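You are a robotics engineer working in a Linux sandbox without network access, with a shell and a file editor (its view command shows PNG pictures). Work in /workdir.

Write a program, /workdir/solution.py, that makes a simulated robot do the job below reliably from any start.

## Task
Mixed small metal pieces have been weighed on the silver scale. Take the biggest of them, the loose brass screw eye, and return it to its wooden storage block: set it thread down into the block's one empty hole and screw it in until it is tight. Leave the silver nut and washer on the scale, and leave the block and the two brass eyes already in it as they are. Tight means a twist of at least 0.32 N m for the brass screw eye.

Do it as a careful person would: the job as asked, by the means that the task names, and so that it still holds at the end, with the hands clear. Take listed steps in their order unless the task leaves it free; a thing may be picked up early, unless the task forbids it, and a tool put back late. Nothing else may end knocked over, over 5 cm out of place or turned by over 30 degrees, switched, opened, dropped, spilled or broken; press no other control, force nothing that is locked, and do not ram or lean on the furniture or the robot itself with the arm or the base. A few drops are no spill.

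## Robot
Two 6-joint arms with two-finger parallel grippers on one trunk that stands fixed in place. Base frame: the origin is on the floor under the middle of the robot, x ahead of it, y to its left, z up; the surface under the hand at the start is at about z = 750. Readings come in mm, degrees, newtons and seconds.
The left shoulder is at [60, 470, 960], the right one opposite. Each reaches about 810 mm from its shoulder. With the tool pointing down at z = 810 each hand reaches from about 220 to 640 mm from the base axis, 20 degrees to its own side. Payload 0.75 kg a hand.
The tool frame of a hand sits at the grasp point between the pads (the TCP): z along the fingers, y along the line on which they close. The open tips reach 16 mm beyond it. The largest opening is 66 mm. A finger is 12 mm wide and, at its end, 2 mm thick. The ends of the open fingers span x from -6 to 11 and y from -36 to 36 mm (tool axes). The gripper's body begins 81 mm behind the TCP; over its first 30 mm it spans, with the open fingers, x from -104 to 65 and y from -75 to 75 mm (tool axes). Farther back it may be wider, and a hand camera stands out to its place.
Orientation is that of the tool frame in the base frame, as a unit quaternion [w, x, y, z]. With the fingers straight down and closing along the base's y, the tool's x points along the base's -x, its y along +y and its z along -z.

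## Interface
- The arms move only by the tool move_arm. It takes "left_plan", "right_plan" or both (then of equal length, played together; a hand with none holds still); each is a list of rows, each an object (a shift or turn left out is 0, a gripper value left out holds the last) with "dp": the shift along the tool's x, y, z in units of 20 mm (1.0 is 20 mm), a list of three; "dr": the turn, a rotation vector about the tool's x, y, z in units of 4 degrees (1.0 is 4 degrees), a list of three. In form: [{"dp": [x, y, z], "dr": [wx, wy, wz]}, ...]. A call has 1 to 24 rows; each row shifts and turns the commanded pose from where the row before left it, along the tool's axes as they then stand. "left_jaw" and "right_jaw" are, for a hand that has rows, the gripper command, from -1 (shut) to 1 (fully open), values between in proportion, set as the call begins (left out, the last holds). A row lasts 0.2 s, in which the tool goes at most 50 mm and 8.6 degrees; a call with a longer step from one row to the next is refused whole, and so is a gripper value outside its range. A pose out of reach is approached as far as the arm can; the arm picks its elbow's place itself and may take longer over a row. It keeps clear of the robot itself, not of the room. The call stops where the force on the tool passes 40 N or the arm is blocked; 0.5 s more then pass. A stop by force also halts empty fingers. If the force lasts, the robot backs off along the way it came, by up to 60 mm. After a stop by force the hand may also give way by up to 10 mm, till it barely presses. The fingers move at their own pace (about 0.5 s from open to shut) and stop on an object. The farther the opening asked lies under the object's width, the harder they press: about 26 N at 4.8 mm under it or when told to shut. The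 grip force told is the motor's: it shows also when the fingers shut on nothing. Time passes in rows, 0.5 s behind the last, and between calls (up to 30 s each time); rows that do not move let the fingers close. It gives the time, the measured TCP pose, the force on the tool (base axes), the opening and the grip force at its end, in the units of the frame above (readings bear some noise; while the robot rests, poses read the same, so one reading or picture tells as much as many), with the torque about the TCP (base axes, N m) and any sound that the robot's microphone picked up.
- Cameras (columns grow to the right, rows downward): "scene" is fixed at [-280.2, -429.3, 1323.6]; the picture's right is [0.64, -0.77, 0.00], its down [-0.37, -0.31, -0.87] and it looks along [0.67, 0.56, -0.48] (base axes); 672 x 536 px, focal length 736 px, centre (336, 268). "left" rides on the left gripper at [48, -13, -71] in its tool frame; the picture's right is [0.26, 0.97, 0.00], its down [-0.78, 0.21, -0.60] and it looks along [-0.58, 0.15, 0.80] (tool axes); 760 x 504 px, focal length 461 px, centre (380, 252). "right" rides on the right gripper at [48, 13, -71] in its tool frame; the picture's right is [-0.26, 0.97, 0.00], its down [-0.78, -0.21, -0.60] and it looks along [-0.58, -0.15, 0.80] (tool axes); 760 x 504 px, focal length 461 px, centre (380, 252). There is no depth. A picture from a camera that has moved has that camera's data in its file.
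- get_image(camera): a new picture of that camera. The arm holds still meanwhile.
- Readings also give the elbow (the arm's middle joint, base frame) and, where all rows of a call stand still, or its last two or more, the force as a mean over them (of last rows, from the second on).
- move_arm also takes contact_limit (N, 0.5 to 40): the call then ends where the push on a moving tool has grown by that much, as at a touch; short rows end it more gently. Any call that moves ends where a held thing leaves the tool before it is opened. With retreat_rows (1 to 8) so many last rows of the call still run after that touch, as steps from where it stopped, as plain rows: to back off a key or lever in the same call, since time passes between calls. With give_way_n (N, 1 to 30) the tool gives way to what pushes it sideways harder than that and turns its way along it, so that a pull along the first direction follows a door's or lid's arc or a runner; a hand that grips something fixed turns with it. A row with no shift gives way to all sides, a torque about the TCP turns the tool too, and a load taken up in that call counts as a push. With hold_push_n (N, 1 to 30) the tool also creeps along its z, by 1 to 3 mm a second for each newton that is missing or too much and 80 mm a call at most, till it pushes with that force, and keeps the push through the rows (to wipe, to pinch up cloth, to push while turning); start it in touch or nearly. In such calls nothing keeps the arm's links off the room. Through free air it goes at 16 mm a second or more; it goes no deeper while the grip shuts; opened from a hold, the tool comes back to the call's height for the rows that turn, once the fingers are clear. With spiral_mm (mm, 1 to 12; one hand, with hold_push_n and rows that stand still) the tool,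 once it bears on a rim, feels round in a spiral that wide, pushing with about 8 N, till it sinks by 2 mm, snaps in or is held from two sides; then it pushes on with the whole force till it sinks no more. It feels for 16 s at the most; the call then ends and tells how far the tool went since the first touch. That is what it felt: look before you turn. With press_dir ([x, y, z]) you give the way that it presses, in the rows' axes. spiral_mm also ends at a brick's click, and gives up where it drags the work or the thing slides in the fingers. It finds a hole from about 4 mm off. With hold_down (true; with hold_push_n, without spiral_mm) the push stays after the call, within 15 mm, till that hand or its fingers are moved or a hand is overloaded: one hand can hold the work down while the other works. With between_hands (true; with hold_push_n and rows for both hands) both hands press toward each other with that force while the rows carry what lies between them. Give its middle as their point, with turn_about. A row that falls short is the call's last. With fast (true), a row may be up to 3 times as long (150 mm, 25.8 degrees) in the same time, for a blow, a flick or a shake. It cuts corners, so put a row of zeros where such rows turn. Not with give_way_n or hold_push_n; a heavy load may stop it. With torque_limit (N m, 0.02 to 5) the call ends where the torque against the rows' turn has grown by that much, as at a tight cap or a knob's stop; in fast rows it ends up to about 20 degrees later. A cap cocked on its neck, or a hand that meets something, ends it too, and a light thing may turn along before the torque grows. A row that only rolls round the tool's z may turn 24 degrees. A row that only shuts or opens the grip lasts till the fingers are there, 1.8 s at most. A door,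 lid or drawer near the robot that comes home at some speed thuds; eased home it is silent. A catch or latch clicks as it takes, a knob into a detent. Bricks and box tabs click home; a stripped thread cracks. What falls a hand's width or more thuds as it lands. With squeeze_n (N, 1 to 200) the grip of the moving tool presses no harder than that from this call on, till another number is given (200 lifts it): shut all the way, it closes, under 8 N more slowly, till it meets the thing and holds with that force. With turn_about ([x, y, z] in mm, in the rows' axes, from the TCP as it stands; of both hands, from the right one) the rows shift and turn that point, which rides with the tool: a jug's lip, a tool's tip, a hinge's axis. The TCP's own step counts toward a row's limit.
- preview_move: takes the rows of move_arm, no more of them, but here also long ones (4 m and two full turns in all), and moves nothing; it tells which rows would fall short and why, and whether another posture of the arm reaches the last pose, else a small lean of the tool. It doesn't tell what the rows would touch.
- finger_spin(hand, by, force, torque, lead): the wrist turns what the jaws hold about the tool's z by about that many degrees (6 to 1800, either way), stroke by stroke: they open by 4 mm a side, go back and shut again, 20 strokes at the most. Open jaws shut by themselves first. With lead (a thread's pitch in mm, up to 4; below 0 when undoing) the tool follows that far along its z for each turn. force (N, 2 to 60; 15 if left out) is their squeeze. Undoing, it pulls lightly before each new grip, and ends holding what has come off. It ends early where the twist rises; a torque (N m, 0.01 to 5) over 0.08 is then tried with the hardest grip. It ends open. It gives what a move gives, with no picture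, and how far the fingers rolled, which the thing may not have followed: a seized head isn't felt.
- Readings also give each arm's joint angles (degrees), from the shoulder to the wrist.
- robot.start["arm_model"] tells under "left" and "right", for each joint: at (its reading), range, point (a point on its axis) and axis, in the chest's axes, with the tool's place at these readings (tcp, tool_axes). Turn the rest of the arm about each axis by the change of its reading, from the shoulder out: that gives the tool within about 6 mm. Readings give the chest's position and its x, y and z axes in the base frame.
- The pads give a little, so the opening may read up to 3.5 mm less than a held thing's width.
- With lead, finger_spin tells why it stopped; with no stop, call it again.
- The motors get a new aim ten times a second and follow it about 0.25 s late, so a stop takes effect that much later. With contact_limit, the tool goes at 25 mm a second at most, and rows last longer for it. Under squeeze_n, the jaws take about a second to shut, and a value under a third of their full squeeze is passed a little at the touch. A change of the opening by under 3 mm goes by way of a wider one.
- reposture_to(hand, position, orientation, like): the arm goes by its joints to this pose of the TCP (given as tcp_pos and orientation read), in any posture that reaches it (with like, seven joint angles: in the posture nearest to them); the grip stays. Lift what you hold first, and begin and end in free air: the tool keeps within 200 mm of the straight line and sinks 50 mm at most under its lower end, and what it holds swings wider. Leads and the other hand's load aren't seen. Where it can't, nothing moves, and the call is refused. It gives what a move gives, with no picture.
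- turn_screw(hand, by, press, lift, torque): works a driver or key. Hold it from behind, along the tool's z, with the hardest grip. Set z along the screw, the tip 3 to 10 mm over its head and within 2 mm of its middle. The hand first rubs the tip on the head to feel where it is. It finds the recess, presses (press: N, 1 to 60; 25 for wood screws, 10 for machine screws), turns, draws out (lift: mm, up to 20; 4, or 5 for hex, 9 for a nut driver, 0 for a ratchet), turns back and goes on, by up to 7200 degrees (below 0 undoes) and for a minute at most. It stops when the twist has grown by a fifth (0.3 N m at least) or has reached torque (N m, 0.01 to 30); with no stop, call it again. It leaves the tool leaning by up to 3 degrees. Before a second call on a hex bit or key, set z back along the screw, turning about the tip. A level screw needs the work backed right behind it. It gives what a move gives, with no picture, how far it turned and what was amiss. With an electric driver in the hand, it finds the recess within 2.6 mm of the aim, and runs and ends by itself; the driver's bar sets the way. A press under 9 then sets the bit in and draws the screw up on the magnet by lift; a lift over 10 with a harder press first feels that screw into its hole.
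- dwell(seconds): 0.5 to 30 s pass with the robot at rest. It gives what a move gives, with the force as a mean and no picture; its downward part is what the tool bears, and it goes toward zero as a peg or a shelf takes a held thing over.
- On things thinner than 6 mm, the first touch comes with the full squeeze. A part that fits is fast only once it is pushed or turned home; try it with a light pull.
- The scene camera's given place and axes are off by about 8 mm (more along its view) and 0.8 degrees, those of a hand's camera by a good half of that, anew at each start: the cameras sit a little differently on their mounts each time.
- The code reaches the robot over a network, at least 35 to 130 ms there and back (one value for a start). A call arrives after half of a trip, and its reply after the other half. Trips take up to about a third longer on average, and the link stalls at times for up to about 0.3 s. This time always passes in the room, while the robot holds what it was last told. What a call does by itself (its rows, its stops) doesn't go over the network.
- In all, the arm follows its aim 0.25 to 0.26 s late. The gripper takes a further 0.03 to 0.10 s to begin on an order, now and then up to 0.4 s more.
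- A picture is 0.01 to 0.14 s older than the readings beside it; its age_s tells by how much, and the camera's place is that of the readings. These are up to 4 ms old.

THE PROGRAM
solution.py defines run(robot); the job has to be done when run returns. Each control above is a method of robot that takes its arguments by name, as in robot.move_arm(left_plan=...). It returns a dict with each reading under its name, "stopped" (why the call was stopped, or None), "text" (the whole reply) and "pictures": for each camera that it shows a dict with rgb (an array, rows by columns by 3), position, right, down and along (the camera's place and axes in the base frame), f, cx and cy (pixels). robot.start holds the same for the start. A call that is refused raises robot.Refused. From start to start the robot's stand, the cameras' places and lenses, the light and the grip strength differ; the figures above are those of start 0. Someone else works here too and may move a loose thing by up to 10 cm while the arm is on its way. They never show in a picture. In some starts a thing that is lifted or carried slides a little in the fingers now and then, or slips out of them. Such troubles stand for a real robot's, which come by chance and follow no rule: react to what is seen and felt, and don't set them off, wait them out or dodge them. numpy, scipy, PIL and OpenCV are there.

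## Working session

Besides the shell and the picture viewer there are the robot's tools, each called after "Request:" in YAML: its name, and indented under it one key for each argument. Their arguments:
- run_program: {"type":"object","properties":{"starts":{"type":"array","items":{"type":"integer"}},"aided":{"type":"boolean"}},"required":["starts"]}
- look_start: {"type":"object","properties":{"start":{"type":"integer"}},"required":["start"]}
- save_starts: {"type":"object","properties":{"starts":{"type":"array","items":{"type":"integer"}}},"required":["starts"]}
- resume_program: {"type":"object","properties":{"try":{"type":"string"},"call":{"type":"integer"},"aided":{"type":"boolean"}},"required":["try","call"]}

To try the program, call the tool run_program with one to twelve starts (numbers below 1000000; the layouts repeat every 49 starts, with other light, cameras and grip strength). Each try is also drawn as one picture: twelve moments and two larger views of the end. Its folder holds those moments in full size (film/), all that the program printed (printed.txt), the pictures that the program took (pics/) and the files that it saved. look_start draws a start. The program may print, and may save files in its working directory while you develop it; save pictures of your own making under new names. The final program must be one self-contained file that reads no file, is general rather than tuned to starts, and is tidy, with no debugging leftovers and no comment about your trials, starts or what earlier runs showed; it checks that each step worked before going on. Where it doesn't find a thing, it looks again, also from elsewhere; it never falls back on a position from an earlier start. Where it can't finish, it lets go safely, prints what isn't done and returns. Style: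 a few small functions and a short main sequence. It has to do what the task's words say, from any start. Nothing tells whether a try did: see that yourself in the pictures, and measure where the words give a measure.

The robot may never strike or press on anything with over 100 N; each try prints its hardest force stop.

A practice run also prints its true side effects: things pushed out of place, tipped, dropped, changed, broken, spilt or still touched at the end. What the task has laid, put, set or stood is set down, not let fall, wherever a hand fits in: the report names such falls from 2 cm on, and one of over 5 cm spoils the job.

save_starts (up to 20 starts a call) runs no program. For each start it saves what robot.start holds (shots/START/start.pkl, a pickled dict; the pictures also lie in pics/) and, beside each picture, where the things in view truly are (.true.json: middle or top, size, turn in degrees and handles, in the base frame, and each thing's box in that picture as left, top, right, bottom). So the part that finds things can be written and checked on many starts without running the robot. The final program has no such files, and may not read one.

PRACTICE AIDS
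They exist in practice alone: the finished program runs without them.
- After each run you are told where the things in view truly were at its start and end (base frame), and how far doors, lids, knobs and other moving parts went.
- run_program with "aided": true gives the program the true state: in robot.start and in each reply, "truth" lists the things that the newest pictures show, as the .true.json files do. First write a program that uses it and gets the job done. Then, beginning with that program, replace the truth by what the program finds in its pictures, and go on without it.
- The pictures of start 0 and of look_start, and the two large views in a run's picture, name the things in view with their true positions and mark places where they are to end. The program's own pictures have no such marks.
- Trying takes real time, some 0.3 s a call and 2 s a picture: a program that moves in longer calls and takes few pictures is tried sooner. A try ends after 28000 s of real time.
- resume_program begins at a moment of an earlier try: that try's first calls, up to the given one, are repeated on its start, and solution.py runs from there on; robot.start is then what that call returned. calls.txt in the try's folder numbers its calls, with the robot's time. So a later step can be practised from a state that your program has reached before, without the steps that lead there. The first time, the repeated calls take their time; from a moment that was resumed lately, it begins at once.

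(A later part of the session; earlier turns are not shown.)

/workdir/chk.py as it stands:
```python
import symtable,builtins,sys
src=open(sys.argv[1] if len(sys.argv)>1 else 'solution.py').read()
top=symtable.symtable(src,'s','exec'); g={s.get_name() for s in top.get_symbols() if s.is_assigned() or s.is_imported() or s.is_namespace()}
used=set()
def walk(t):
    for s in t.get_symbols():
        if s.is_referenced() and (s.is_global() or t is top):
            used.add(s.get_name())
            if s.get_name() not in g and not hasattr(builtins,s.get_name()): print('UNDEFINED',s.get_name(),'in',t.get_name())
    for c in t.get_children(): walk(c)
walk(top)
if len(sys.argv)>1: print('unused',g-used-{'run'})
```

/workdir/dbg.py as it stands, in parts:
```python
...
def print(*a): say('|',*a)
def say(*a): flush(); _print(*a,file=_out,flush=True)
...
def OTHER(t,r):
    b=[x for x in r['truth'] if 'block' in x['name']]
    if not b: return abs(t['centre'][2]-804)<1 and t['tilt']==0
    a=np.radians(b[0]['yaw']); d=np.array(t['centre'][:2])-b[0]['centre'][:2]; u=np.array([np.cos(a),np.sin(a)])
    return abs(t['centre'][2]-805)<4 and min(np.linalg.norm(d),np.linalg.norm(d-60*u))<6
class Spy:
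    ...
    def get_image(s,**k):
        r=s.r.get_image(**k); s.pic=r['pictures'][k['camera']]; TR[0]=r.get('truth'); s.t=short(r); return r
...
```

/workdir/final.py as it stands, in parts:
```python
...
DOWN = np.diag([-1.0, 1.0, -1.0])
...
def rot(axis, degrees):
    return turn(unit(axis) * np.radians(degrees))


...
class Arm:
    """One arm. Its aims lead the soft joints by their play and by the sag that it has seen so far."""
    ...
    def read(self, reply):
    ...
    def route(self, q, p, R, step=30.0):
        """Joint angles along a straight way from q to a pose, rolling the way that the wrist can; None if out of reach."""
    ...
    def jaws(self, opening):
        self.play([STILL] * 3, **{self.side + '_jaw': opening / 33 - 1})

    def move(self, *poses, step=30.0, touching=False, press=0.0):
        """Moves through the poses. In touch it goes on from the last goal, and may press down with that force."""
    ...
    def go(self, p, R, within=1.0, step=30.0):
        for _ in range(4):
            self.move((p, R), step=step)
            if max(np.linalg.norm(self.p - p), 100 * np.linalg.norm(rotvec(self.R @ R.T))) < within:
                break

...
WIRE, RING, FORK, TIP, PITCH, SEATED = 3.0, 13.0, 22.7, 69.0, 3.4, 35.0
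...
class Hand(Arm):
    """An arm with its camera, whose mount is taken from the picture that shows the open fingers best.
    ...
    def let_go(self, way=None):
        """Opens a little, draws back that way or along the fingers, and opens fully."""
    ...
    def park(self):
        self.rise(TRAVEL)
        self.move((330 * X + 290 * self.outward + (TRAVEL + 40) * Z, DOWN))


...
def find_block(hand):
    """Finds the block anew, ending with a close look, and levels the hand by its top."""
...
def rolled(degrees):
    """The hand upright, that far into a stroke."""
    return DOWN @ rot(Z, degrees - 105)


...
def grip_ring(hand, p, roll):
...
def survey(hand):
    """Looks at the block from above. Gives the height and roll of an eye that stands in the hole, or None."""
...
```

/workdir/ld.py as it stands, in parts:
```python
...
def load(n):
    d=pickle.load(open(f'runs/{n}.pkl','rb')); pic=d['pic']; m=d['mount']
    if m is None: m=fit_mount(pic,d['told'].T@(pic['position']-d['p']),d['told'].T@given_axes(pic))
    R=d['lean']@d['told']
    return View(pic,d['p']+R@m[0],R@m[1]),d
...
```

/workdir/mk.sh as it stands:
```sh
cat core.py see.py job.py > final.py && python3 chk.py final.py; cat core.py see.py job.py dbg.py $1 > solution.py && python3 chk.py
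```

```bash
cd /workdir && cat > sm2.sh <<'E'
for d in $(ls runs | grep ^$1); do echo "== $d: $(grep '^|' runs/$d/dbg.txt | tr '\n' ' ' | cut -c1-400) $(grep -c -E 'STOPPED|REFUSED|SOUND|CRASH' runs/$d/dbg.txt)"; grep pressed runs/$d/dbg.txt | sed -E 's/\/F[0-9]+w[0-9.]+//g; s/ *pressed \[[^]]*\] \[(P[0-9]+ F[0-9]+)[^]]*\]/  \1/' | cut -c1-170; done
E
sh sm2.sh 033
```

```text
== 033_start29: | Attempt 1 broke off: the thread did not take. | Attempt 2 broke off: the thread did not take. | The eye is screwed in with about 0.52 N m.  0
  P24 F35 21 25 29 24 32 33 21 39 43 47 42 26 46 48 46 34 44 41 25 40 28 41 37 36 25 41 24 39 24 27 28 39 31 45 60 71 75 84 87 93
== 033_start30: | The eye is screwed in with about 0.48 N m.  0
  P26 F29 3 25 14 20 15 22 25 23 29 24 30 12 26 17 35 34 21 19 18 19 22 22 26 22 23 25 25 30 25 30 28 24 28 35 36 64 73 77 69
== 033_start31: | The eye is screwed in with about 0.51 N m.  0
  P22 F27 7 8 7 10 10 6 11 27 22 14 27 7 16 16 18 17 26 12 15 25 17 18 12 13 15 15 17 11 16 13 9 17 22 27 32 58 66 73 73
== 033_start32: | The eye is screwed in with about 0.51 N m.  0
  P26 F29 13 11 19 16 25 30 23 25 31 33 33 25 29 29 35 36 20 19 26 37 28 34 28 27 29 34 26 28 16 12 13 28 13 26 26 23
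  P26 F29 2 23 29 16 14 22 26 44 41 58 60 65 77 81 79
== 033_start33: | The eye is screwed in with about 0.49 N m.  0
  P26 F32 23 21 23 26 25 18 23 36 25 27 39 26 32 28 28 37 30 30 28 28 34 33 31 29 38 34 37 32 32 30 31 26 30 30 51 61 69 74 79 85
== 033_start34: | The eye is screwed in with about 0.53 N m.  0
  P25 F29 15 21 26 27 23 33 34 40 38 38 40 34 42 25 39 37 29 39 23 26 21 31 23 35 24 37 20 23 25 26 29 22 32 27 42 65 67 74 69 88 72 97
== 033_start35: | The eye is screwed in with about 0.54 N m.  0
  P27 F32 16 19 25 29 30 33 22 35 28 29 28 38 37 31 37 30 41 38 22 26 40 34 37 37 25 29 34 32 35 35 21 29 29 29 28 28
  P24 F29 14 30 40 44 61 70 75 79 78 100
== 033_start36: | The eye is screwed in with about 0.49 N m.  0
  P28 F34 27 20 23 29 28 29 36 33 32 32 35 33 33 34 28 34 28 42 32 28 31 32 29 25 36 31 35 25 30 28 29 23 31 28 53 70 77 68 70 72 84 88
== 033_start37: | The eye is screwed in with about 0.40 N m.  0
  P25 F31 13 25 27 22 39 20 45 47 47 46 42 26 30 45 42 31 46 39 44 43 40 33 32 32 33 36 25 36 20 36 35 27 26 33 50 56
  P22 F29 48 54 61 62 73 73 81 69 69 71 78
== 033_start38: | The eye is screwed in with about 0.49 N m.  0
  P26 F26 31 19 20 26 26 39 45 35 33 38 33 33 35 35 37 46 45 42 46 36 32 40 35 40 38 42 41 42 43 34 38 42 37 48 55 65 68 86 82 93
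== 033_start39: | The eye is screwed in with about 0.57 N m.  0
  P25 F30 14 18 21 19 21 21 24 42 29 25 20 31 31 32 25 34 31 38 33 25 32 31 29 27 32 31 33 31 32 29 32 33 32 39 47 59 67 83 83 101
== 033_start40: | The eye is screwed in with about 0.50 N m.  0
  P25 F27 -3 25 15 21 34 18 40 19 43 39 22 32 38 28 39 45 25 36 37 35 22 24 19 21 21 19 24 22 22 25 20 19 24 31 42 53 65 76 88
```

```bash
cd /workdir && tail -32 runs/033_start37/dbg.txt | cut -c1-260; grep -n -B22 "did not take" runs/033_start29/dbg.txt | cut -c1-200 | head -70
```

```text
v36 r [ 302. -174.  856.] w 46.1 m 0.17 B[307,-229,772]y-93.0t0 E[310,-169,806]y-164.0t0
    fit_block ([[ 311.3 -171.5  794. ] z[  0   0 100] x[  -6 -100    0]], (77, 136, 0))
    ring ([[ 312.1 -171.6  829.3] z[  -1    0 -100] x[-27  96   0]], 1.00)
    inspect 36.70
      shut r 5.0 [ 311.1 -172.1  814.1] [-1.2 -0.3  6.1]
   pressed [P14 F21 dz1.1 q-55 w4.9] [P25 F31 dz1.3 q-55 w4.9] 13 25 27 22 39 20 45 47 47 46 42/F23w5.0 26 30 45 42 31 46 39 44 43 40 33 32/F20w5.0 32 33 36 25 36 20 36 35 27 26 33 50/F22w5.3 56
      r T [ 311.3 -171.5  812. ] err [1.3 0.8 2.7] [ 0.2  0.  -0. ] F [-4. -4. -9.] tz 0.03 w 5.1 q6 125
    tighten 0
v37 r [ 302. -173.  855.] w 45.7 m 0.17 B[302,-228,772]y-97.0t0 E[309,-168,804]y26.0t0
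    fit_block ([[ 310.6 -170.6  793.7] z[  0   0 100] x[-12 -99   0]], (58, 138, 0))
    ring ([[ 311.4 -170.6  827.5] z[   0    0 -100] x[-45  89   0]], 1.00)
    inspect 35.00
      shut r 5.1 [ 310.3 -170.8  813.5] [-6.9 -6.7  2.4]
   pressed [P14 F24 dz2.6 q-55 w5.1] [P22 F29 dz3.6 q-55 w5.1] 48 54 61/F23w5.9 62/F22w5.9 73/F22w6.0 73/F21w6.0 81/F21w6.4 69/F21w5.9 69/F18w6.0 71/F20w5.9 78/F19w5.8
      r T [ 310.6 -170.6  811.7] err [-2.  -0.8  0.2] [ 0.   0.2 -0.3] F [ -4.  -3. -11.] tz -0.13 w 5.0 q6 -23
    tighten 0.40
v38 r [ 271. -199.  935.] w 66.1 m 0.17 B[285,-224,772]y-112.0t0 E[307,-169,804]y-6.0t0
    search_block ([[ 304.6 -170.6  793.7] z[  0   0 100] x[-34 -94   0]], 0.97)
    fit_block ([[ 308.3 -171.1  794. ] z[  0   0 100] x[-37 -93   0]], (135, 245, 14))
v39 r [ 271. -199.  935.] w 66.1 m 0.17 B[285,-224,772]y-112.0t0 E[307,-169,804]y-6.0t0
    ring ([[ 309.1 -171.3  828.4] z[   0    0 -100] x[-11 -99   0]], 1.00)
    survey (33.33, 21.21)
      shut r 5.1 [ 309.6 -170.8  828.7] [ 0.1 -1.  -0.3]
      r T [ 308.9 -171.6  830.1] err [-0.2  0.3 -1.3] [ 0.1  0.  -0.5] F [ 8. 10. -6.] tz -0.07 w 5.1 q6 -55
v40 r [ 261. -198.  934.] w 65.8 m 0.17 B[305,-229,772]y-91.0t0 E[307,-169,804]y15.0t0
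    search_block ([[ 314.9 -171.6  794.1] z[  0   0 100] x[-10 -99   0]], 0.68)
    fit_block ([[ 308.6 -171.9  794.1] z[  0   0 100] x[  -3 -100    0]], (117, 133, 17))
v41 r [ 261. -198.  934.] w 65.8 m 0.17 B[305,-229,772]y-91.0t0 E[307,-169,804]y15.0t0
    ring ([[ 308.4 -171.2  828.8] z[   0    0 -100] x[ 25 -97   0]], 0.98)
    survey (33.79, 0.73)
| The eye is screwed in with about 0.40 N m.
>> regroup
38-v14 r [ 293. -130.  932.] w 5.0 m 0.2 B[310,-230,772]y-90.0t0 E[286,-126,904]y-86.0t16
39-    search_block ([[ 307.  -176.7  793.3] z[  0   0 100] x[  -7 -100    0]], 0.82)
40-    fit_block ([[ 306.6 -176.5  793.2] z[  0   1 100] x[  -9 -100    1]], (145, 304, 24))
41->> start_thread
42-v15 r [ 296. -167.  897.] w 2.6 m 0.2 B[310,-230,772]y-90.0t0 E[298,-173,866]y20.0t17
43-    search_held_eye ([[ 297.2 -169.2  888.4] z[  7 -30 -95] x[ 24 -92  31]], 0.58)
44-    fit_block ([[ 310.4 -174.9  793. ] z[  0   0 100] x[ -10 -100    0]], (51, 0, 23))
45-v16 r [ 302. -186.  884.] w 2.6 m 0.2 B[310,-230,772]y-90.0t0 E[303,-183,851]y19.0t3
46-    search_held_eye ([[ 302.5 -182.6  872.2] z[   0   -1 -100] x[ 27 -96   1]], 0.61)
47-    fit_block ([[ 308.4 -170.9  792.6] z[  0   0 100] x[  -8 -100    0]], (46, 0, 21))
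48-      r T [ 308.5 -176.4  879.5] err [1.1 0.5 0.9] [ 0.1 -0.2 -0.1] F [-3. -3.  3.] tz 0.12 w 2.6 q6 -76
49-      r T [ 307.7 -176.1  877.7] err [1.1 0.2 0.7] [ 0.3 -0.1 -0.2] F [3. 1. 7.] tz 0.18 w 2.6 q6 -77
50-      r T [ 307.4 -175.1  876. ] err [0.3 0.7 1.6] [ 0.3 -0.2 -0.2] F [-1. -4.  4.] tz 0.1 w 2.6 q6 -76
51-      r T [ 307.8 -174.8  874.2] err [-0.2  0.2  2.4] [ 0.2 -0.1 -0.2] F [-4. -3.  4.] tz 0.1 w 2.6 q6 -76
52-      r T [ 304.5 -171.   873.2] err [ 1.2 -0.9  1. ] [-0.1 -0.3  0. ] F [ -7. -12.  -0.] tz 0.07 w 2.6 q6 55
53-      r T [ 304.5 -171.   875.8] err [ 0.1 -1.3 -0.8] [-0.4  0.1 -0. ] F [ -1.  -2. -11.] tz 0.11 w 2.6 q6 55
54-v17 r [ 305. -172.  875.] w 2.6 m 0.2 B[310,-230,772]y-90.0t0 E[302,-169,843]y-70.0t3
55-    fit_block ([[ 312.8 -173.6  792.1] z[  0  -2 100] x[-10 -99  -2]], (63, 136, 0))
56-      r T [ 307.5 -166.   881.8] err [ 1.  -1.2  1. ] [-0.1 -0.2 -0.2] F [ -6. -14.  -1.] tz 0.16 w 2.6 q6 55
57-v18 r [ 308. -167.  883.] w 2.6 m 0.2 B[310,-230,772]y-90.0t0 E[306,-163,851]y-70.0t3
58-    fit_block ([[ 312.2 -173.3  792. ] z[  0  -1 100] x[-10 -99  -1]], (59, 109, 24))
59-      r T [ 311.7 -172.9  878.2] err [1.8 1.  0.3] [ 0.2 -0.1 -0.1] F [-12. -12.  -1.] tz -0.2 w 2.6 q6 -130
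60:| Attempt 1 broke off: the thread did not take.
61->> regroup
62-v19 r [ 270. -200.  931.] w 2.6 m 0.2 B[310,-230,772]y-90.0t0 E[259,-197,900]y-85.0t17
63-    search_block ([[ 308.4 -176.9  792.6] z[  0   0 100] x[  -7 -100    0]], 0.82)
64-    fit_block ([[ 312.6 -177.   793.1] z[  0   0 100] x[  -9 -100    0]], (115, 207, 24))
65->> start_thread
66-v20 r [ 301. -169.  896.] w 2.6 m 0.2 B[310,-230,772]y-90.0t0 E[303,-175,865]y20.0t18
67-    search_held_eye ([[ 302.  -170.7  885.9] z[  6 -31 -95] x[ 25 -91  32]], 0.57)
68-    fit_block ([[ 310.3 -174.6  792.9] z[  0   0 100] x[ -10 -100    0]], (54, 0, 8))
69-v21 r [ 301. -186.  885.] w 2.6 m 0.2 B[310,-230,772]y-90.0t0 E[302,-183,853]y20.0t3
70-    search_held_eye ([[ 301.9 -182.7  873.6] z[   0   -1 -100] x[ 27 -96   1]], 0.59)
71-    fit_block ([[ 308.1 -170.8  791.9] z[  0   0 100] x[  -7 -100    0]], (45, 0, 21))
72-      r T [ 307.6 -176.3  878.7] err [0.7 2.5 1.3] [ 0.7 -0.2 -0.1] F [2. 0. 6.] tz 0.15 w 2.6 q6 -77
73-      r T [ 307.2 -177.6  877. ] err [0.  2.2 1.6] [ 0.5 -0.1 -0. ] F [4. 5. 1.] tz -0.07 w 2.6 q6 -77
74-      r T [ 307.4 -177.2  875.2] err [1.1 2.2 2.3] [ 0.5 -0.4 -0.2] F [1. 0. 5.] tz 0.13 w 2.6 q6 -77
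75-      r T [ 303.3 -170.3  874.2] err [ 0.   0.1 -1.8] [-0.2 -0.2  0.2] F [ -8. -12.  -1.] tz 0.17 w 2.6 q6 56
76-      r T [ 303.3 -170.3  876.6] err [-0.5 -0.2 -2.4] [-0.5  0.3  0.2] F [  2.   1. -10.] tz 0.12 w 2.6 q6 55
77-v22 r [ 303. -170.  874.] w 2.6 m 0.2 B[310,-230,772]y-90.0t0 E[300,-167,843]y-69.0t3
78-    fit_block ([[ 312.7 -174.   791.8] z[  0  -1 100] x[-10 -99  -1]], (63, 131, 4))
79-      r T [ 306.3 -165.3  882.6] err [ 0.2 -0.2 -1.6] [-0.4 -0.1 -0.1] F [ -6. -12.  -2.] tz 0.13 w 2.6 q6 55
80-v23 r [ 306. -166.  881.] w 2.6 m 0.2 B[310,-230,772]y-90.0t0 E[304,-162,849]y-69.0t3
81-    fit_block ([[ 312.1 -173.5  792. ] z[  0  -1 100] x[-11 -99  -1]], (59, 129, 24))
82-      r T [ 312.  -173.7  879.1] err [ 0.8  2.3 -0.9] [ 0.2 -0.2  0.1] F [-10.  -9.   0.] tz -0.17 w 2.6 q6 -130
83:| Attempt 2 broke off: the thread did not take.
```

```bash
cd /workdir && ls old; for f in exp13.py exp14.py exp15.py exp16.py; do echo "## $f"; cat $f | cut -c1-190 | head -32; done; grep -l -i "finger_spin" runs/*/calls.txt | head; grep -h -i "finger_spin" runs/*/calls.txt | head -20 | cut -c1-200
```

```text
an3.py
an3b.py
core_v1.py
exp1.py
exp10.py
exp11.py
exp12.py
exp2.py
exp3.py
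exp4.py
exp5.py
exp6.py
exp7.py
exp8.py
exp9.py
job_032.py
see_032.py
see_v1.py
## exp13.py
def shot(arm,name):
    r=arm.robot.get_image(camera=arm.side); pic=r['pictures'][arm.side]
    pickle.dump(dict(pic=pic,p=arm.p,told=arm.told,lean=arm.lean,width=arm.width,truth=r.get('truth'),side=arm.side,mount=getattr(arm,'mount',None)),open(name+'.pkl','wb'))
    print(name,short(r)); arm.truth=r.get('truth')
    if arm.width>65:
        p,R,miss=fit_mount(pic,arm.told.T@(pic['position']-arm.p),arm.told.T@given_axes(pic))
        if miss<getattr(arm,'miss',99): arm.mount,arm.miss=(p,R),miss
        print('   mount',p,miss)
    return View(pic,arm.p+arm.R@arm.mount[0],arm.R@arm.mount[1])
def run(robot):
    L,A=Arm(robot,'left'),Arm(robot,'right')
    try: main(L,A)
    finally: pickle.dump((LOG,MOV),open('log.pkl','wb'))
def main(L,A):
    shot(L,'l0'); shot(A,'r0')
    A.go(np.array([370,-170,1020.]),DOWN@rot(Y,22),5); shot(A,'r1')
    blk=np.array([t for t in A.truth if 'block' in t['name']][0]['centre'])
    L.go(np.array([370,130,1000.]),DOWN@rot(Y,22),5); v=shot(L,'l1'); F=brass(v.rgb)
    e=np.array([t for t in L.truth if 'brass' in t['name'] and t['tilt']>45][0]['centre'])
    p,R,s=search_eye(v,F,e,frame(X,Y),50,range(0,360,8))
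    p,R,s=fit_eye([(v,F)],p,R); print(p,R[:,2],s)
    for h,b in ((45,45),(15,18)):
        G=frame(-Z,-R[:,2]); g=p+R[:,2]*34-G[:,0]*2.5+14*Z
        L.go(g+h*Z+G[:,0]*b,G,2)
        v=shot(L,f'l2_{h}'); F=brass(v.rgb)
        p,R,s=search_eye(v,F,p,R,25,range(-8,9,4)); p,R,s=fit_eye([(v,F)],p,R); print(p,R[:,2],R[:,1],s)
        if s<.6: return
    G=frame(-Z,-R[:,2]); g=p+R[:,2]*35-G[:,0]*2.5+14*Z
    L.jaws(20); L.go(g+7*Z,G); L.move(g-2*Z,G,step=4,free=False); print('down',g,L.p,L.force)
    L.jaws(0); print('closed',L.width,L.p)
    L.go(L.p+40*Z,G,3); shot(L,'l3')
    a=unit([0,1,-1]); n=unit([0,1,1])
## exp14.py
def run(robot):
    robot=Spy(robot)
    L,A=Hand(robot,'left'),Hand(robot,'right')
    try:
        block=find_block(A)
        eye=find_eye(L); pick(L,eye); hand_over(L,A)
        block=find_block(A,block)
        for off,tilt in ((3,0),(2.3,0),(1.6,0),(1,0),(0,22),(0,16),(0,11),(0,7),(0,0)):
            say('=== TRY',off,tilt)
            block,held=line_up(A,block)
            R,tip=A.R,held[0]+TIP*held[1][:,2]
            R=rot(X,tilt)@R
            hole,sight=block[0]+off*Y,R@unit(tip-A.mount[0])
            A.go(hole-R@tip-12*sight,R,1,step=4)
            A.go(hole-R@tip-6*sight,R,.6,step=4)
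            if tilt:
                v=A.look(); b=track_block(v,block,(A.p+A.R@held[0],A.R@held[1])); hole=b[0]; A.go(hole-R@tip-6*sight,R,.6,step=4)
            A.move((hole-R@tip+3*sight,R),step=2,touching=True); A.look()
            turns=[R@rot(held[1][:,2],a) for a in range(0,91,15)]
            A.move(*[(hole-R@tip-(3+PITCH*k/24)*Z,R) for k,R in enumerate(turns)],touching=True); A.look()
            R,places=turns[-1],[]; b=block
            for shift in (0*Z,6*Z+6*R[:,1]):
                A.move((hole-R@tip+shift,R),step=3,touching=True)
                b=track_block(A.look(),b,(A.p+A.R@held[0],A.R@held[1]),1.0); places.append((b[0]-A.p)@A.R)
            took=np.linalg.norm(places[1]-places[0])<3.5
            say('RESULT',off,tilt,took,places[1]-places[0])
            if took:
                A.move((hole-R@tip,R),step=3,touching=True)
                A.move(*[(hole-R@tip+Z*k/3,turns[0]@rot(held[1][:,2],a)) for k,a in enumerate(range(90,-91,-15))],touching=True)
            A.move((A.p+25*Z,A.R),step=4); A.look()
    except Trouble as t: print(t)
## exp15.py
def run(robot):
    robot=Spy(robot)
    L,A=Hand(robot,'left'),Hand(robot,'right')
    try:
        block=find_block(A)
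        eye=find_eye(L); pick(L,eye); hand_over(L,A)
        block=find_block(A,block)
        block=start_thread(A,block)
        block,h=run_down(A,block)
        tighten(A,block,h)
        A.park()
    except Trouble as t: print(t)
## exp16.py
_run2=run
def once(name,before,times=1,skip=0):
    f=globals()[name]; n=[0]
    def g(*a,**k):
        if before(*a,probe=True):
            n[0]+=1
            if skip<n[0]<=skip+times: say('|INJECT',name); before(*a)
        return f(*a,**k)
    globals()[name]=g
def run(robot):
    y=[t for t in robot.start['truth'] if 'block' in t['name']][0]['centre'][1]
    def drop(hand,probe=False):
        if probe: return hand.holds()
        hand.jaws(20); hand.jaws(0); raise Trouble('dropped')
    def fail(*a,probe=False):
        if probe: return True
        raise Trouble('injected')
    if y>-140:
        once('start_thread',drop)
    elif y<-220:
        once('hand_over',fail); once('touch_down',fail,3); once('inspect',fail,1,3)
    else:
        def drop2(hand,*a,probe=False): return drop(hand,probe=probe)
        once('touch_down',drop2)
    _run2(robot)
ATTEMPTS=9
```

```bash
cd /workdir && python3 - <<'E'
import pickle,glob,json
o={}
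for n in range(60):
    f=glob.glob(f'shots/{n}/**/*.true.json',recursive=True)
    for g in f:
        t=json.load(open(g)); t=t if isinstance(t,list) else t.get('things',t)
        b=[x for x in t if 'block' in x['name']]
        if b: o.setdefault(int(b[0].get('centre',b[0].get('middle'))[1]),[]).append(n); break
print(o)
E
cat > exp18.py <<'E'
_run2=run
HANDS={}
_init=Hand.__init__
def init(self,robot,side): _init(self,robot,side); HANDS[side]=self
Hand.__init__=init
def yaws(robot):
    t=robot.get_image(camera='left')['truth']; r=dict(truth=t)
    b=[x['yaw'] for x in t if 'block' in x['name']]; e=[x['yaw'] for x in t if 'brass' in x['name'] and not OTHER(x,r)]
    return b,e
def run(robot):
    _run2(robot)
    try:
        L,A=HANDS['left'],HANDS['right']; L.block=A.block
        ring=survey(L); roll=ring[1]%180; say('| ring',ring)
        p=L.block[0]+(SEATED+2)*Z
        L.move((p+90*Z+60*Y,rolled(roll)))
        G=rot(X,32)@DOWN; q=A.block[0]+A.block[1]@[149,0,0]-15*G[:,2]
        A.jaws(0); A.move((q+60*Z-40*Y,G)); A.go(q+12*Z,G,2)
        A.move((q-2*Z,G),step=2,touching=True,press=12); A.move((q-2*Z,G),touching=True,press=22); say('| pin',A.force,A.p-q)
        L.jaws(36); L.go(p+50*Z,rolled(roll-20),2); free=[]
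        for a in range(-18,1,2): L.move((p+50*Z,rolled(roll+a)),touching=True); free.append(L.torque[2])
        say('| free',np.round(100*np.array(free)))
        grip_ring(L,p,roll); b,e=yaws(L.robot); first=e[0]-b[0]; out=[]
        for a in range(2,60,2):
            L.move((p,rolled(roll+a)),touching=True); t=L.torque[2]; w=L.width; b,e=yaws(L.robot)
            out.append(f'{100*t:.0f}:{first-(e[0]-b[0]):.0f}' + (f'(b{b[0]:.0f}w{w})' if a%10==0 else ''))
            if abs(first-(e[0]-b[0]))>=7: break
        say('| twist',' '.join(out)); L.let_go()
    except Exception:
        import traceback; say('CRASH',traceback.format_exc())
E
sh mk.sh exp18.py
```

```text
{-130: [0, 3, 6, 9, 12, 15, 18, 21, 24, 49, 52, 55, 58], -230: [1, 4, 7, 10, 13, 16, 19, 22, 25, 27, 29, 31, 33, 35, 37, 50, 53, 56, 59], -180: [2, 5, 8, 11, 14, 17, 20, 23, 26, 28, 30, 32, 34, 36, 38, 39, 40, 41, 42, 43, 44, 45, 46, 47, 48, 51, 54, 57]}
unused set()
```

Request:
run_program:
  starts: [49,52,55,58]
  aided: true

```text
start 49: the program ran to its end; ended at 583 s after 326 calls; force stops 0; side effects: none; picture: runs/034_start49/film.png
truly, at the start (base frame, mm): test block middle [310.0, -130.0, 772.0], turned -90.0 degrees; brass screw eye middle [330.0, 191.0, 771.0], turned -95.0 degrees; parts scale tare button middle [244.0, 155.0, 769.0], slid to -0.0 (shut 0.0, open 2.0); brass screw eye middle [310.0, -190.0, 804.0], turned -90.0 degrees; parts scale middle [330.0, 210.0, 759.0], turned -90.0 degrees; brass screw eye middle [310.0, -130.0, 804.0], turned -90.0 degrees; nut middle [390.0, 250.0, 772.0], turned -90.0 degrees; washer middle [290.0, 265.0, 769.0], turned -90.0 degrees; spring clamp middle [647.0, 40.0, 796.0], turned 60.0 degrees; clamp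 lever middle [662.0, 33.0, 796.0], turned to -0.0 degrees (shut 0.0, open 27.0); screw eye middle [646.0, -67.0, 793.0], turned -75.0 degrees; clamp tray middle [512.0, 410.0, 766.0], turned -90.0 degrees; foam pad middle [685.0, 8.0, 770.0]; screw eye middle [725.0, 43.0, 793.0], turned -109.0 degrees
truly, at the end (base frame, mm): test block middle [308.0, -125.0, 772.0], turned -90.0 degrees; brass screw eye middle [308.0, -185.0, 804.0], turned -90.0 degrees; washer middle [290.0, 265.0, 769.0], turned -90.0 degrees; nut middle [390.0, 250.0, 772.0], turned -90.0 degrees; brass screw eye middle [308.0, -125.0, 804.0], turned -90.0 degrees; parts scale middle [330.0, 210.0, 759.0], turned -90.0 degrees; parts scale tare button middle [244.0, 155.0, 769.0], slid to -0.0 (shut 0.0, open 2.0); brass screw eye middle [308.0, -65.0, 804.0], turned 20.0 degrees
truly, parts that move: parts scale tare button slides from 0 (shut) to 2 (open) mm: -0 at the start, -0 to -0 on the way, -0 at the end; clamp lever turns from 0 (shut) to 27 (open) degrees: -0 at the start, -0 to -0 on the way, -0 at the end; clamp lever turns from 0 (shut) to 27 (open) degrees: -0 at the start, -0 to -0 on the way, -0 at the end; clamp lever turns from 0 (shut) to 27 (open) degrees: -0 at the start, -0 to -0 on the way, -0 at the end

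start 52: the program ran to its end; ended at 609 s after 340 calls; force stops 0; side effects: none; picture: runs/034_start52/film.png
truly, at the start (base frame, mm): test block middle [310.0, -130.0, 772.0], turned -90.0 degrees; brass screw eye middle [330.0, 191.0, 771.0], turned -95.0 degrees; brass screw eye middle [310.0, -190.0, 804.0], turned -90.0 degrees; brass screw eye middle [310.0, -130.0, 804.0], turned -90.0 degrees; parts scale tare button middle [244.0, 155.0, 769.0], slid to -0.0 (shut 0.0, open 2.0); parts scale middle [330.0, 210.0, 759.0], turned -90.0 degrees; nut middle [390.0, 250.0, 772.0], turned -90.0 degrees; washer middle [290.0, 265.0, 769.0], turned -90.0 degrees; spring clamp middle [647.0, 40.0, 796.0], turned 60.0 degrees; clamp lever middle [662.0, 33.0, 796.0], turned to -0.0 degrees (shut 0.0, open 27.0); screw eye middle [646.0, -67.0, 793.0], turned -75.0 degrees; foam pad middle [685.0, 8.0, 770.0]; screw eye middle [725.0, 43.0, 793.0], turned -109.0 degrees; clamp tray middle [512.0, 410.0, 766.0], turned -90.0 degrees; spring clamp middle [708.0, -66.0, 796.0], turned 1.0 degrees; clamp lever middle [709.0, -82.0, 796.0], turned to -0.0 degrees (shut 0.0, open 27.0)
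truly, at the end (base frame, mm): test block middle [304.0, -124.0, 772.0], turned -95.0 degrees; brass screw eye middle [299.0, -184.0, 804.0], turned -95.0 degrees; washer middle [290.0, 265.0, 769.0], turned -90.0 degrees; nut middle [390.0, 250.0, 772.0], turned -90.0 degrees; parts scale middle [330.0, 210.0, 759.0], turned -90.0 degrees; brass screw eye middle [304.0, -124.0, 804.0], turned -95.0 degrees; parts scale tare button middle [244.0, 155.0, 769.0], slid to -0.0 (shut 0.0, open 2.0); brass screw eye middle [309.0, -64.0, 804.0], turned 15.0 degrees
truly, parts that move: parts scale tare button slides from 0 (shut) to 2 (open) mm: -0 at the start, -0 to -0 on the way, -0 at the end; clamp lever turns from 0 (shut) to 27 (open) degrees: -0 at the start, -0 to -0 on the way, -0 at the end; clamp lever turns from 0 (shut) to 27 (open) degrees: -0 at the start, -0 to -0 on the way, -0 at the end; clamp lever turns from 0 (shut) to 27 (open) degrees: -0 at the start, -0 to -0 on the way, -0 at the end; capture button slides from 0 (shut) to 2 (open) mm: -0 at the start, -0 to -0 on the way, -0 at the end

start 55: the program ran to its end; ended at 560 s after 317 calls; force stops 0; side effects: none; picture: runs/034_start55/film.png
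truly, at the start (base frame, mm): test block middle [310.0, -130.0, 772.0], turned -90.0 degrees; brass screw eye middle [310.0, -130.0, 804.0], turned -90.0 degrees; brass screw eye middle [310.0, -190.0, 804.0], turned -90.0 degrees; brass screw eye middle [330.0, 191.0, 771.0], turned -95.0 degrees; parts scale tare button middle [244.0, 155.0, 769.0], slid to -0.0 (shut 0.0, open 2.0); parts scale middle [330.0, 210.0, 759.0], turned -90.0 degrees; nut middle [390.0, 250.0, 772.0], turned -90.0 degrees; washer middle [290.0, 265.0, 769.0], turned -90.0 degrees; screw eye middle [646.0, -67.0, 793.0], turned -75.0 degrees; spring clamp middle [647.0, 40.0, 796.0], turned 60.0 degrees; clamp lever middle [662.0, 33.0, 796.0], turned to -0.0 degrees (shut 0.0, open 27.0); clamp lever middle [709.0, -82.0, 796.0], turned to -0.0 degrees (shut 0.0, open 27.0); spring clamp middle [708.0, -66.0, 796.0], turned 1.0 degrees; clamp tray middle [512.0, 410.0, 766.0], turned -90.0 degrees; foam pad middle [685.0, 8.0, 770.0]
truly, at the end (base frame, mm): test block middle [299.0, -129.0, 772.0], turned -100.0 degrees; brass screw eye middle [288.0, -188.0, 804.0], turned -100.0 degrees; washer middle [290.0, 265.0, 769.0], turned -90.0 degrees; nut middle [390.0, 250.0, 772.0], turned -90.0 degrees; parts scale middle [330.0, 210.0, 759.0], turned -90.0 degrees; brass screw eye middle [299.0, -129.0, 804.0], turned -100.0 degrees; parts scale tare button middle [244.0, 155.0, 769.0], slid to -0.0 (shut 0.0, open 2.0); brass screw eye middle [309.0, -70.0, 804.0], turned 16.0 degrees; clamp tray middle [512.0, 410.0, 766.0], turned -90.0 degrees; eye tray middle [512.0, 565.0, 766.0], turned -90.0 degrees; screw eye middle [646.0, -67.0, 793.0], turned -75.0 degrees; spring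 clamp middle [647.0, 40.0, 796.0], turned 60.0 degrees
truly, parts that move: parts scale tare button slides from 0 (shut) to 2 (open) mm: -0 at the start, -0 to -0 on the way, -0 at the end; clamp lever turns from 0 (shut) to 27 (open) degrees: -0 at the start, -0 to -0 on the way, -0 at the end; clamp lever turns from 0 (shut) to 27 (open) degrees: -0 at the start, -0 to -0 on the way, -0 at the end; clamp lever turns from 0 (shut) to 27 (open) degrees: -0 at the start, -0 to -0 on the way, -0 at the end

start 58: the program ran to its end; ended at 575 s after 310 calls; force stops 0; side effects: none; picture: runs/034_start58/film.png
truly, at the start (base frame, mm): test block middle [310.0, -130.0, 772.0], turned -90.0 degrees; brass screw eye middle [330.0, 191.0, 771.0], turned -95.0 degrees; parts scale tare button middle [244.0, 155.0, 769.0], slid to -0.0 (shut 0.0, open 2.0); parts scale middle [330.0, 210.0, 759.0], turned -90.0 degrees; nut middle [390.0, 250.0, 772.0], turned -90.0 degrees; washer middle [290.0, 265.0, 769.0], turned -90.0 degrees; brass screw eye middle [310.0, -190.0, 804.0], turned -90.0 degrees; brass screw eye middle [310.0, -130.0, 804.0], turned -90.0 degrees; spring clamp middle [647.0, 41.0, 796.0], turned 60.0 degrees; clamp lever middle [662.0, 33.0, 796.0], turned to -0.0 degrees (shut 0.0, open 27.0); screw eye middle [646.0, -66.0, 793.0], turned -74.0 degrees; clamp tray middle [512.0, 410.0, 766.0], turned -90.0 degrees; foam pad middle [685.0, 8.0, 770.0]
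truly, at the end (base frame, mm): test block middle [304.0, -129.0, 772.0], turned -94.0 degrees; brass screw eye middle [299.0, -189.0, 804.0], turned -94.0 degrees; washer middle [290.0, 265.0, 769.0], turned -90.0 degrees; nut middle [390.0, 250.0, 772.0], turned -90.0 degrees; brass screw eye middle [304.0, -129.0, 804.0], turned -94.0 degrees; parts scale middle [330.0, 210.0, 759.0], turned -90.0 degrees; parts scale tare button middle [244.0, 155.0, 769.0], slid to -0.0 (shut 0.0, open 2.0); brass screw eye middle [308.0, -70.0, 804.0], turned 21.0 degrees; clamp tray middle [512.0, 410.0, 766.0], turned -90.0 degrees; eye tray middle [512.0, 565.0, 766.0], turned -90.0 degrees; screw eye middle [646.0, -66.0, 793.0], turned -74.0 degrees; spring clamp middle [647.0, 41.0, 796.0], turned 60.0 degrees
truly, parts that move: parts scale tare button slides from 0 (shut) to 2 (open) mm: -0 at the start, -0 to -0 on the way, -0 at the end; clamp lever turns from 0 (shut) to 27 (open) degrees: -0 at the start, -0 to -0 on the way, -0 at the end; clamp lever turns from 0 (shut) to 27 (open) degrees: -0 at the start, -0 to -0 on the way, -0 at the end; clamp lever turns from 0 (shut) to 27 (open) degrees: -0 at the start, -0 to -0 on the way, -0 at the end
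```

```bash
cd /workdir && sh sm2.sh 034; for s in 49 55; do sed -n '/screwed in with/,$p' runs/034_start$s/dbg.txt | grep -v " T \[" | cut -c1-200 | head -30; done
```

```text
== 034_start49: | The eye is screwed in with about 0.47 N m.  1
  P26 F30 5 25 32 22 33 29 28 35 42 43 33 36 36 38 37 37 39 39 39 34 30 37 43 38 38 39 27 37 36 38 24 35 39 32 54 64 67 72 85 94
== 034_start52: | The eye is screwed in with about 0.50 N m.  1
  P24 F34 18 26 23 24 30 33 29 27 30 40 29 37 36 43 42 41 39 39 28 36 32 38 38 39 26 41 40 42 32 37 36 30 38 44 53 60
  P24 F29 55 69 76 89 97
== 034_start55: | The eye is screwed in with about 0.47 N m.  1
  P27 F30 16 17 22 27 26 34 38 35 40 36 42 29 35 30 41 34 41 42 48 56 56 48 48 49 47 43 43 43 45 38 39 40 33 42 51 69 85 89 71 76 78 84 100
== 034_start58: | The eye is screwed in with about 0.50 N m.  1
  P25 F27 13 7 15 32 33 16 18 14 30 17 13 28 19 20 18 25 19 14 16 15 22 31 19 29 25 25 30 30 30 34 33 25 31 42 49 63 76 68 82
| The eye is screwed in with about 0.47 N m.
>> regroup
CRASH Traceback (most recent call last):
  File "solution.py", line 937, in run
    ring=survey(L); roll=ring[1]%180; say('| ring',ring)
  File "solution.py", line 891, in g
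    r=f(*a,**k)
  File "solution.py", line 778, in survey
    find_block(hand)
    ~~~~~~~~~~^^^^^^
  File "solution.py", line 618, in find_block
    hand.go(hint[0] + hint[1] @ [30, 0, 0] - 35 * X + 140 * Z, DOWN, 4)
    ~~~~~~~^^^^^^^^^^^^^^^^^^^^^^^^^^^^^^^^^^^^^^^^^^^^^^^^^^^^^^^^^^^^
  File "solution.py", line 164, in go
    self.move((p, R), step=step)
    ~~~~~~~~~^^^^^^^^^^^^^^^^^^^
  File "solution.py", line 904, in move
    try: _move(self,*poses,**k)
         ~~~~~^^^^^^^^^^^^^^^^^
  File "solution.py", line 144, in move
    raise Trouble(f'the {self.side} hand cannot reach {np.round(p)}')
<run_path>.Trouble: the left hand cannot reach [275. -96. 934.]

| The eye is screwed in with about 0.47 N m.
>> regroup
CRASH Traceback (most recent call last):
  File "solution.py", line 937, in run
    ring=survey(L); roll=ring[1]%180; say('| ring',ring)
  File "solution.py", line 891, in g
    r=f(*a,**k)
  File "solution.py", line 778, in survey
    find_block(hand)
    ~~~~~~~~~~^^^^^^
  File "solution.py", line 618, in find_block
    hand.go(hint[0] + hint[1] @ [30, 0, 0] - 35 * X + 140 * Z, DOWN, 4)
    ~~~~~~~^^^^^^^^^^^^^^^^^^^^^^^^^^^^^^^^^^^^^^^^^^^^^^^^^^^^^^^^^^^^
  File "solution.py", line 164, in go
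    self.move((p, R), step=step)
    ~~~~~~~~~^^^^^^^^^^^^^^^^^^^
  File "solution.py", line 904, in move
    try: _move(self,*poses,**k)
         ~~~~~^^^^^^^^^^^^^^^^^
  File "solution.py", line 144, in move
    raise Trouble(f'the {self.side} hand cannot reach {np.round(p)}')
<run_path>.Trouble: the left hand cannot reach [ 266. -103.  936.]
```

```bash
cd /workdir && cat > t3.py <<'E'
exec(open('ld.py').read())
class R0: start=pickle.load(open('shots/49/start.pkl','rb'))
L=Arm(R0,'left'); print(np.degrees(L.limits).round().T)
for p in ([275,-96,934],[310,-70,830],[310,-70,880],[300,-60,930],[330,-40,930]):
    print(p,[ (a,np.degrees(w[-1]).round().astype(int).tolist()) if (w:=L.route(L.q,np.array(p,float),DOWN@rot(Z,a))) else None for a in (-90,0,90,180)])
E
python3 t3.py
```

```text
[[-175. -104.    2. -175. -105. -175.]
 [ 175.   70.  178.  175.  126.  175.]]
[275, -96, 934] [None, None, None, None]
[310, -70, 830] [(-90, [65, 64, 29, 0, 88, 155]), (0, [65, 64, 28, 0, 88, 65]), (90, [65, 64, 28, 0, 88, -25]), (180, [65, 64, 29, 0, 88, -115])]
[310, -70, 880] [None, None, None, None]
[300, -60, 930] [(-90, [66, 62, 11, 0, 106, 156]), None, None, None]
[330, -40, 930] [(-90, [62, 55, 25, 0, 99, 152]), (0, [62, 56, 25, 0, 99, 62]), (90, [62, 56, 25, 0, 99, -28]), (180, [62, 55, 25, 0, 99, -118])]
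```

```bash
cd /workdir && python3 - <<'E'
s=open('exp18.py').read()
s=s.replace("L,A=HANDS['left'],HANDS['right']; L.block=A.block\n","""L,A=HANDS['left'],HANDS['right']
        ring=survey(A); roll=ring[1]%180; p=A.block[0]+SEATED*Z; grip_ring(A,p,roll); sh=np.array([15,95,0.])
        A.move((p+sh+Z,rolled(roll)),step=8,touching=True); A.jaws(36); A.move((A.p+50*Z-30*Y,A.R)); A.jaws(66)
        A.block=A.block[0]+sh,A.block[1]; find_block(A); A.park(); L.block=A.block
""")
open('exp18.py','w').write(s)
E
sh mk.sh exp18.py
```

```text
unused set()
```

Request:
run_program:
  starts: [49,52,55]
  aided: true

```text
start 49: the program ran to its end; ended at 685 s after 396 calls; force stops 0; side effects: test block was pushed out of place; test block is still touched; picture: runs/035_start49/film.png
truly, at the start (base frame, mm): test block middle [310.0, -130.0, 772.0], turned -90.0 degrees; brass screw eye middle [330.0, 191.0, 771.0], turned -95.0 degrees; parts scale tare button middle [244.0, 155.0, 769.0], slid to -0.0 (shut 0.0, open 2.0); brass screw eye middle [310.0, -190.0, 804.0], turned -90.0 degrees; parts scale middle [330.0, 210.0, 759.0], turned -90.0 degrees; brass screw eye middle [310.0, -130.0, 804.0], turned -90.0 degrees; nut middle [390.0, 250.0, 772.0], turned -90.0 degrees; washer middle [290.0, 265.0, 769.0], turned -90.0 degrees; spring clamp middle [647.0, 40.0, 796.0], turned 60.0 degrees; clamp lever middle [662.0, 33.0, 796.0], turned to -0.0 degrees (shut 0.0, open 27.0); screw eye middle [646.0, -67.0, 793.0], turned -75.0 degrees; clamp tray middle [512.0, 410.0, 766.0], turned -90.0 degrees; foam pad middle [685.0, 8.0, 770.0]; screw eye middle [725.0, 43.0, 793.0], turned -109.0 degrees
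truly, at the end (base frame, mm): test block middle [322.0, -32.0, 772.0], turned -95.0 degrees; brass screw eye middle [316.0, -92.0, 804.0], turned -95.0 degrees; brass screw eye middle [327.0, 28.0, 804.0], turned 14.0 degrees; brass screw eye middle [322.0, -32.0, 804.0], turned -95.0 degrees; parts scale tare button middle [244.0, 155.0, 769.0], slid to -0.0 (shut 0.0, open 2.0); parts scale middle [330.0, 210.0, 759.0], turned -90.0 degrees; spring clamp middle [647.0, 40.0, 796.0], turned 60.0 degrees; clamp lever middle [662.0, 33.0, 796.0], turned to -0.0 degrees (shut 0.0, open 27.0); foam pad middle [685.0, 8.0, 770.0]; screw eye middle [725.0, 43.0, 793.0], turned -109.0 degrees
truly, parts that move: parts scale tare button slides from 0 (shut) to 2 (open) mm: -0 at the start, -0 to -0 on the way, -0 at the end; clamp lever turns from 0 (shut) to 27 (open) degrees: -0 at the start, -0 to -0 on the way, -0 at the end; clamp lever turns from 0 (shut) to 27 (open) degrees: -0 at the start, -0 to -0 on the way, -0 at the end; clamp lever turns from 0 (shut) to 27 (open) degrees: -0 at the start, -0 to -0 on the way, -0 at the end

start 52: the program ran to its end; ended at 690 s after 370 calls; force stops 0; side effects: test block was pushed out of place; test block is still touched; picture: runs/035_start52/film.png
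truly, at the start (base frame, mm): test block middle [310.0, -130.0, 772.0], turned -90.0 degrees; brass screw eye middle [330.0, 191.0, 771.0], turned -95.0 degrees; brass screw eye middle [310.0, -190.0, 804.0], turned -90.0 degrees; brass screw eye middle [310.0, -130.0, 804.0], turned -90.0 degrees; parts scale tare button middle [244.0, 155.0, 769.0], slid to -0.0 (shut 0.0, open 2.0); parts scale middle [330.0, 210.0, 759.0], turned -90.0 degrees; nut middle [390.0, 250.0, 772.0], turned -90.0 degrees; washer middle [290.0, 265.0, 769.0], turned -90.0 degrees; spring clamp middle [647.0, 40.0, 796.0], turned 60.0 degrees; clamp lever middle [662.0, 33.0, 796.0], turned to -0.0 degrees (shut 0.0, open 27.0); screw eye middle [646.0, -67.0, 793.0], turned -75.0 degrees; foam pad middle [685.0, 8.0, 770.0]; screw eye middle [725.0, 43.0, 793.0], turned -109.0 degrees; clamp tray middle [512.0, 410.0, 766.0], turned -90.0 degrees; spring clamp middle [708.0, -66.0, 796.0], turned 1.0 degrees; clamp lever middle [709.0, -82.0, 796.0], turned to -0.0 degrees (shut 0.0, open 27.0)
truly, at the end (base frame, mm): test block middle [318.0, -30.0, 772.0], turned -92.0 degrees; brass screw eye middle [316.0, -90.0, 804.0], turned -92.0 degrees; brass screw eye middle [318.0, -30.0, 804.0], turned -92.0 degrees; brass screw eye middle [319.0, 30.0, 804.0], turned 15.0 degrees; parts scale tare button middle [244.0, 155.0, 769.0], slid to -0.0 (shut 0.0, open 2.0); parts scale middle [330.0, 210.0, 759.0], turned -90.0 degrees; washer middle [290.0, 265.0, 769.0], turned -90.0 degrees; screw eye middle [646.0, -67.0, 793.0], turned -75.0 degrees; spring clamp middle [647.0, 40.0, 796.0], turned 60.0 degrees; clamp lever middle [662.0, 33.0, 796.0], turned to -0.0 degrees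 (shut 0.0, open 27.0); clamp lever middle [709.0, -82.0, 796.0], turned to -0.0 degrees (shut 0.0, open 27.0); foam pad middle [685.0, 8.0, 770.0]; spring clamp middle [708.0, -66.0, 796.0], turned 1.0 degrees; clamp tray middle [512.0, 410.0, 766.0], turned -90.0 degrees; screw eye middle [725.0, 43.0, 793.0], turned -109.0 degrees
truly, parts that move: parts scale tare button slides from 0 (shut) to 2 (open) mm: -0 at the start, -0 to -0 on the way, -0 at the end; clamp lever turns from 0 (shut) to 27 (open) degrees: -0 at the start, -0 to -0 on the way, -0 at the end; clamp lever turns from 0 (shut) to 27 (open) degrees: -0 at the start, -0 to -0 on the way, -0 at the end; clamp lever turns from 0 (shut) to 27 (open) degrees: -0 at the start, -0 to -0 on the way, -0 at the end; capture button slides from 0 (shut) to 2 (open) mm: -0 at the start, -0 to -0 on the way, -0 at the end

start 55: the program ran to its end; ended at 698 s after 417 calls; force stops 0; side effects: test block was pushed out of place; test block is still touched; picture: runs/035_start55/film.png
truly, at the start (base frame, mm): test block middle [310.0, -130.0, 772.0], turned -90.0 degrees; brass screw eye middle [310.0, -130.0, 804.0], turned -90.0 degrees; brass screw eye middle [310.0, -190.0, 804.0], turned -90.0 degrees; brass screw eye middle [330.0, 191.0, 771.0], turned -95.0 degrees; parts scale tare button middle [244.0, 155.0, 769.0], slid to -0.0 (shut 0.0, open 2.0); parts scale middle [330.0, 210.0, 759.0], turned -90.0 degrees; nut middle [390.0, 250.0, 772.0], turned -90.0 degrees; washer middle [290.0, 265.0, 769.0], turned -90.0 degrees; screw eye middle [646.0, -67.0, 793.0], turned -75.0 degrees; spring clamp middle [647.0, 40.0, 796.0], turned 60.0 degrees; clamp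 lever middle [662.0, 33.0, 796.0], turned to -0.0 degrees (shut 0.0, open 27.0); clamp lever middle [709.0, -82.0, 796.0], turned to -0.0 degrees (shut 0.0, open 27.0); spring clamp middle [708.0, -66.0, 796.0], turned 1.0 degrees; clamp tray middle [512.0, 410.0, 766.0], turned -90.0 degrees; foam pad middle [685.0, 8.0, 770.0]
truly, at the end (base frame, mm): test block middle [328.0, -35.0, 772.0], turned -98.0 degrees; brass screw eye middle [320.0, -95.0, 804.0], turned -98.0 degrees; brass screw eye middle [335.0, 24.0, 804.0], turned 8.0 degrees; brass screw eye middle [328.0, -35.0, 804.0], turned -98.0 degrees; parts scale tare button middle [244.0, 155.0, 769.0], slid to -0.0 (shut 0.0, open 2.0); parts scale middle [330.0, 210.0, 759.0], turned -90.0 degrees; nut middle [390.0, 250.0, 772.0], turned -90.0 degrees; washer middle [290.0, 265.0, 769.0], turned -90.0 degrees; spring clamp middle [647.0, 40.0, 796.0], turned 60.0 degrees; screw eye middle [646.0, -67.0, 793.0], turned -75.0 degrees; clamp lever middle [662.0, 33.0, 796.0], turned to -0.0 degrees (shut 0.0, open 27.0); foam pad middle [685.0, 8.0, 770.0]; spring clamp middle [708.0, -66.0, 796.0], turned 1.0 degrees; clamp lever middle [709.0, -82.0, 796.0], turned to -0.0 degrees (shut 0.0, open 27.0); screw eye middle [725.0, 43.0, 793.0], turned -109.0 degrees; clamp tray middle [512.0, 410.0, 766.0], turned -90.0 degrees
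truly, parts that move: parts scale tare button slides from 0 (shut) to 2 (open) mm: -0 at the start, -0 to -0 on the way, -0 at the end; clamp lever turns from 0 (shut) to 27 (open) degrees: -0 at the start, -0 to -0 on the way, -0 at the end; clamp lever turns from 0 (shut) to 27 (open) degrees: -0 at the start, -0 to -0 on the way, -0 at the end; clamp lever turns from 0 (shut) to 27 (open) degrees: -0 at the start, -0 to -0 on the way, -0 at the end
```

```bash
cd /workdir && for s in 49 52 55; do grep pressed runs/035_start$s/dbg.txt | sed -E 's/\/F[0-9]+w[0-9.]+//g' | cut -c1-240; sed -n '/screwed in with/,$p' runs/035_start$s/dbg.txt | grep -E "^\||Trouble|Error|STOP|SOUND" | cut -c1-300 | head -30; done
```

```text
   pressed [P14 F18 dz2.1 q-46 w5.2] [P28 F28 dz1.9 q-46 w5.2] 7 17 10 14 24 9 19 22 16 20 40 37 31 39 26 39 32 35 23 24 24 34 24 23 22 24 23 23 28 20 26 26 32 37 49 54 76 71 81
   pressed [P12 F22 dz4.4 q-7 w0.0] [P22 F22 dz4.5 q-6 w0.0]
| The eye is screwed in with about 0.50 N m.
| ring (np.float64(32.1992331012533), np.float64(-7.549822518209502))
| pin [-3.7  2.  22.4] [-0.9 -2.8  2.5]
| free [ 9.  3.  4. -1. -2. -2.  3.  0.  0.  4.]
| twist 9:1 15:0 21:0 28:0 34:0(b-95w6.2) 52:0 60:1 66:2 66:4 71:5(b-95w5.7) 74:7
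   pressed [P14 F22 dz1.6 q-48 w5.0] [P24 F32 dz1.9 q-48 w5.1] 20 18 21 18 20 25 25 35 38 38 41 42 32 39 47 45 37 39 41 27 36 29 29 35 31 27 22 32 41 26 39 28 31 39 47 49
   pressed [P14 F25 dz1.8 q-48 w5.2] [P21 F28 dz2.8 q-48 w5.2] 41 59 56 62 75 70 76 80 76 89 85
   pressed [P12 F32 dz6.1 q-5 w0.1] [P22 F30 dz5.9 q-5 w0.1]
| The eye is screwed in with about 0.47 N m.
| ring (np.float64(33.82953301272403), np.float64(4.150857512466647))
| pin [-6.7 -4.8 29.6] [-0.9  0.4  3.9]
    raise Trouble(f'the {self.side} hand cannot reach {np.round(p)}')
<run_path>.Trouble: the left hand cannot reach [322.  31. 881.]
   pressed [P14 F18 dz1.0 q-52 w4.9] [P28 F33 dz1.7 q-52 w4.9] 14 20 23 31 32 23 28 39 47 47 50 56 45 36 34 33 36 38 34 35 37 34 39 41 36 38 41 39 36 36 38 34 39 51 50 59
   pressed [P14 F20 dz1.4 q-52 w5.2] [P26 F32 dz1.6 q-52 w5.3] 51 66 90 93 81
   pressed [P12 F28 dz6.8 q-13 w0.0] [P22 F29 dz6.7 q-13 w0.0]
| The eye is screwed in with about 0.51 N m.
| ring (np.float64(31.969552278358037), np.float64(-0.3042927075023641))
| pin [-5.   0.1 28.7] [-0.3 -0.9  4.7]
| free [ 4.  4. 10.  5.  5. -1. 10.  8.  9.  8.]
| twist 21:0 35:-1 46:-1 40:-1 42:-1(b-97w6.8) 48:-1 47:-1 50:-1 49:-1 63:-1(b-97w9.2) 64:0 66:1 75:3 72:3 75:5(b-97w10.3) 66:6 70:7
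```

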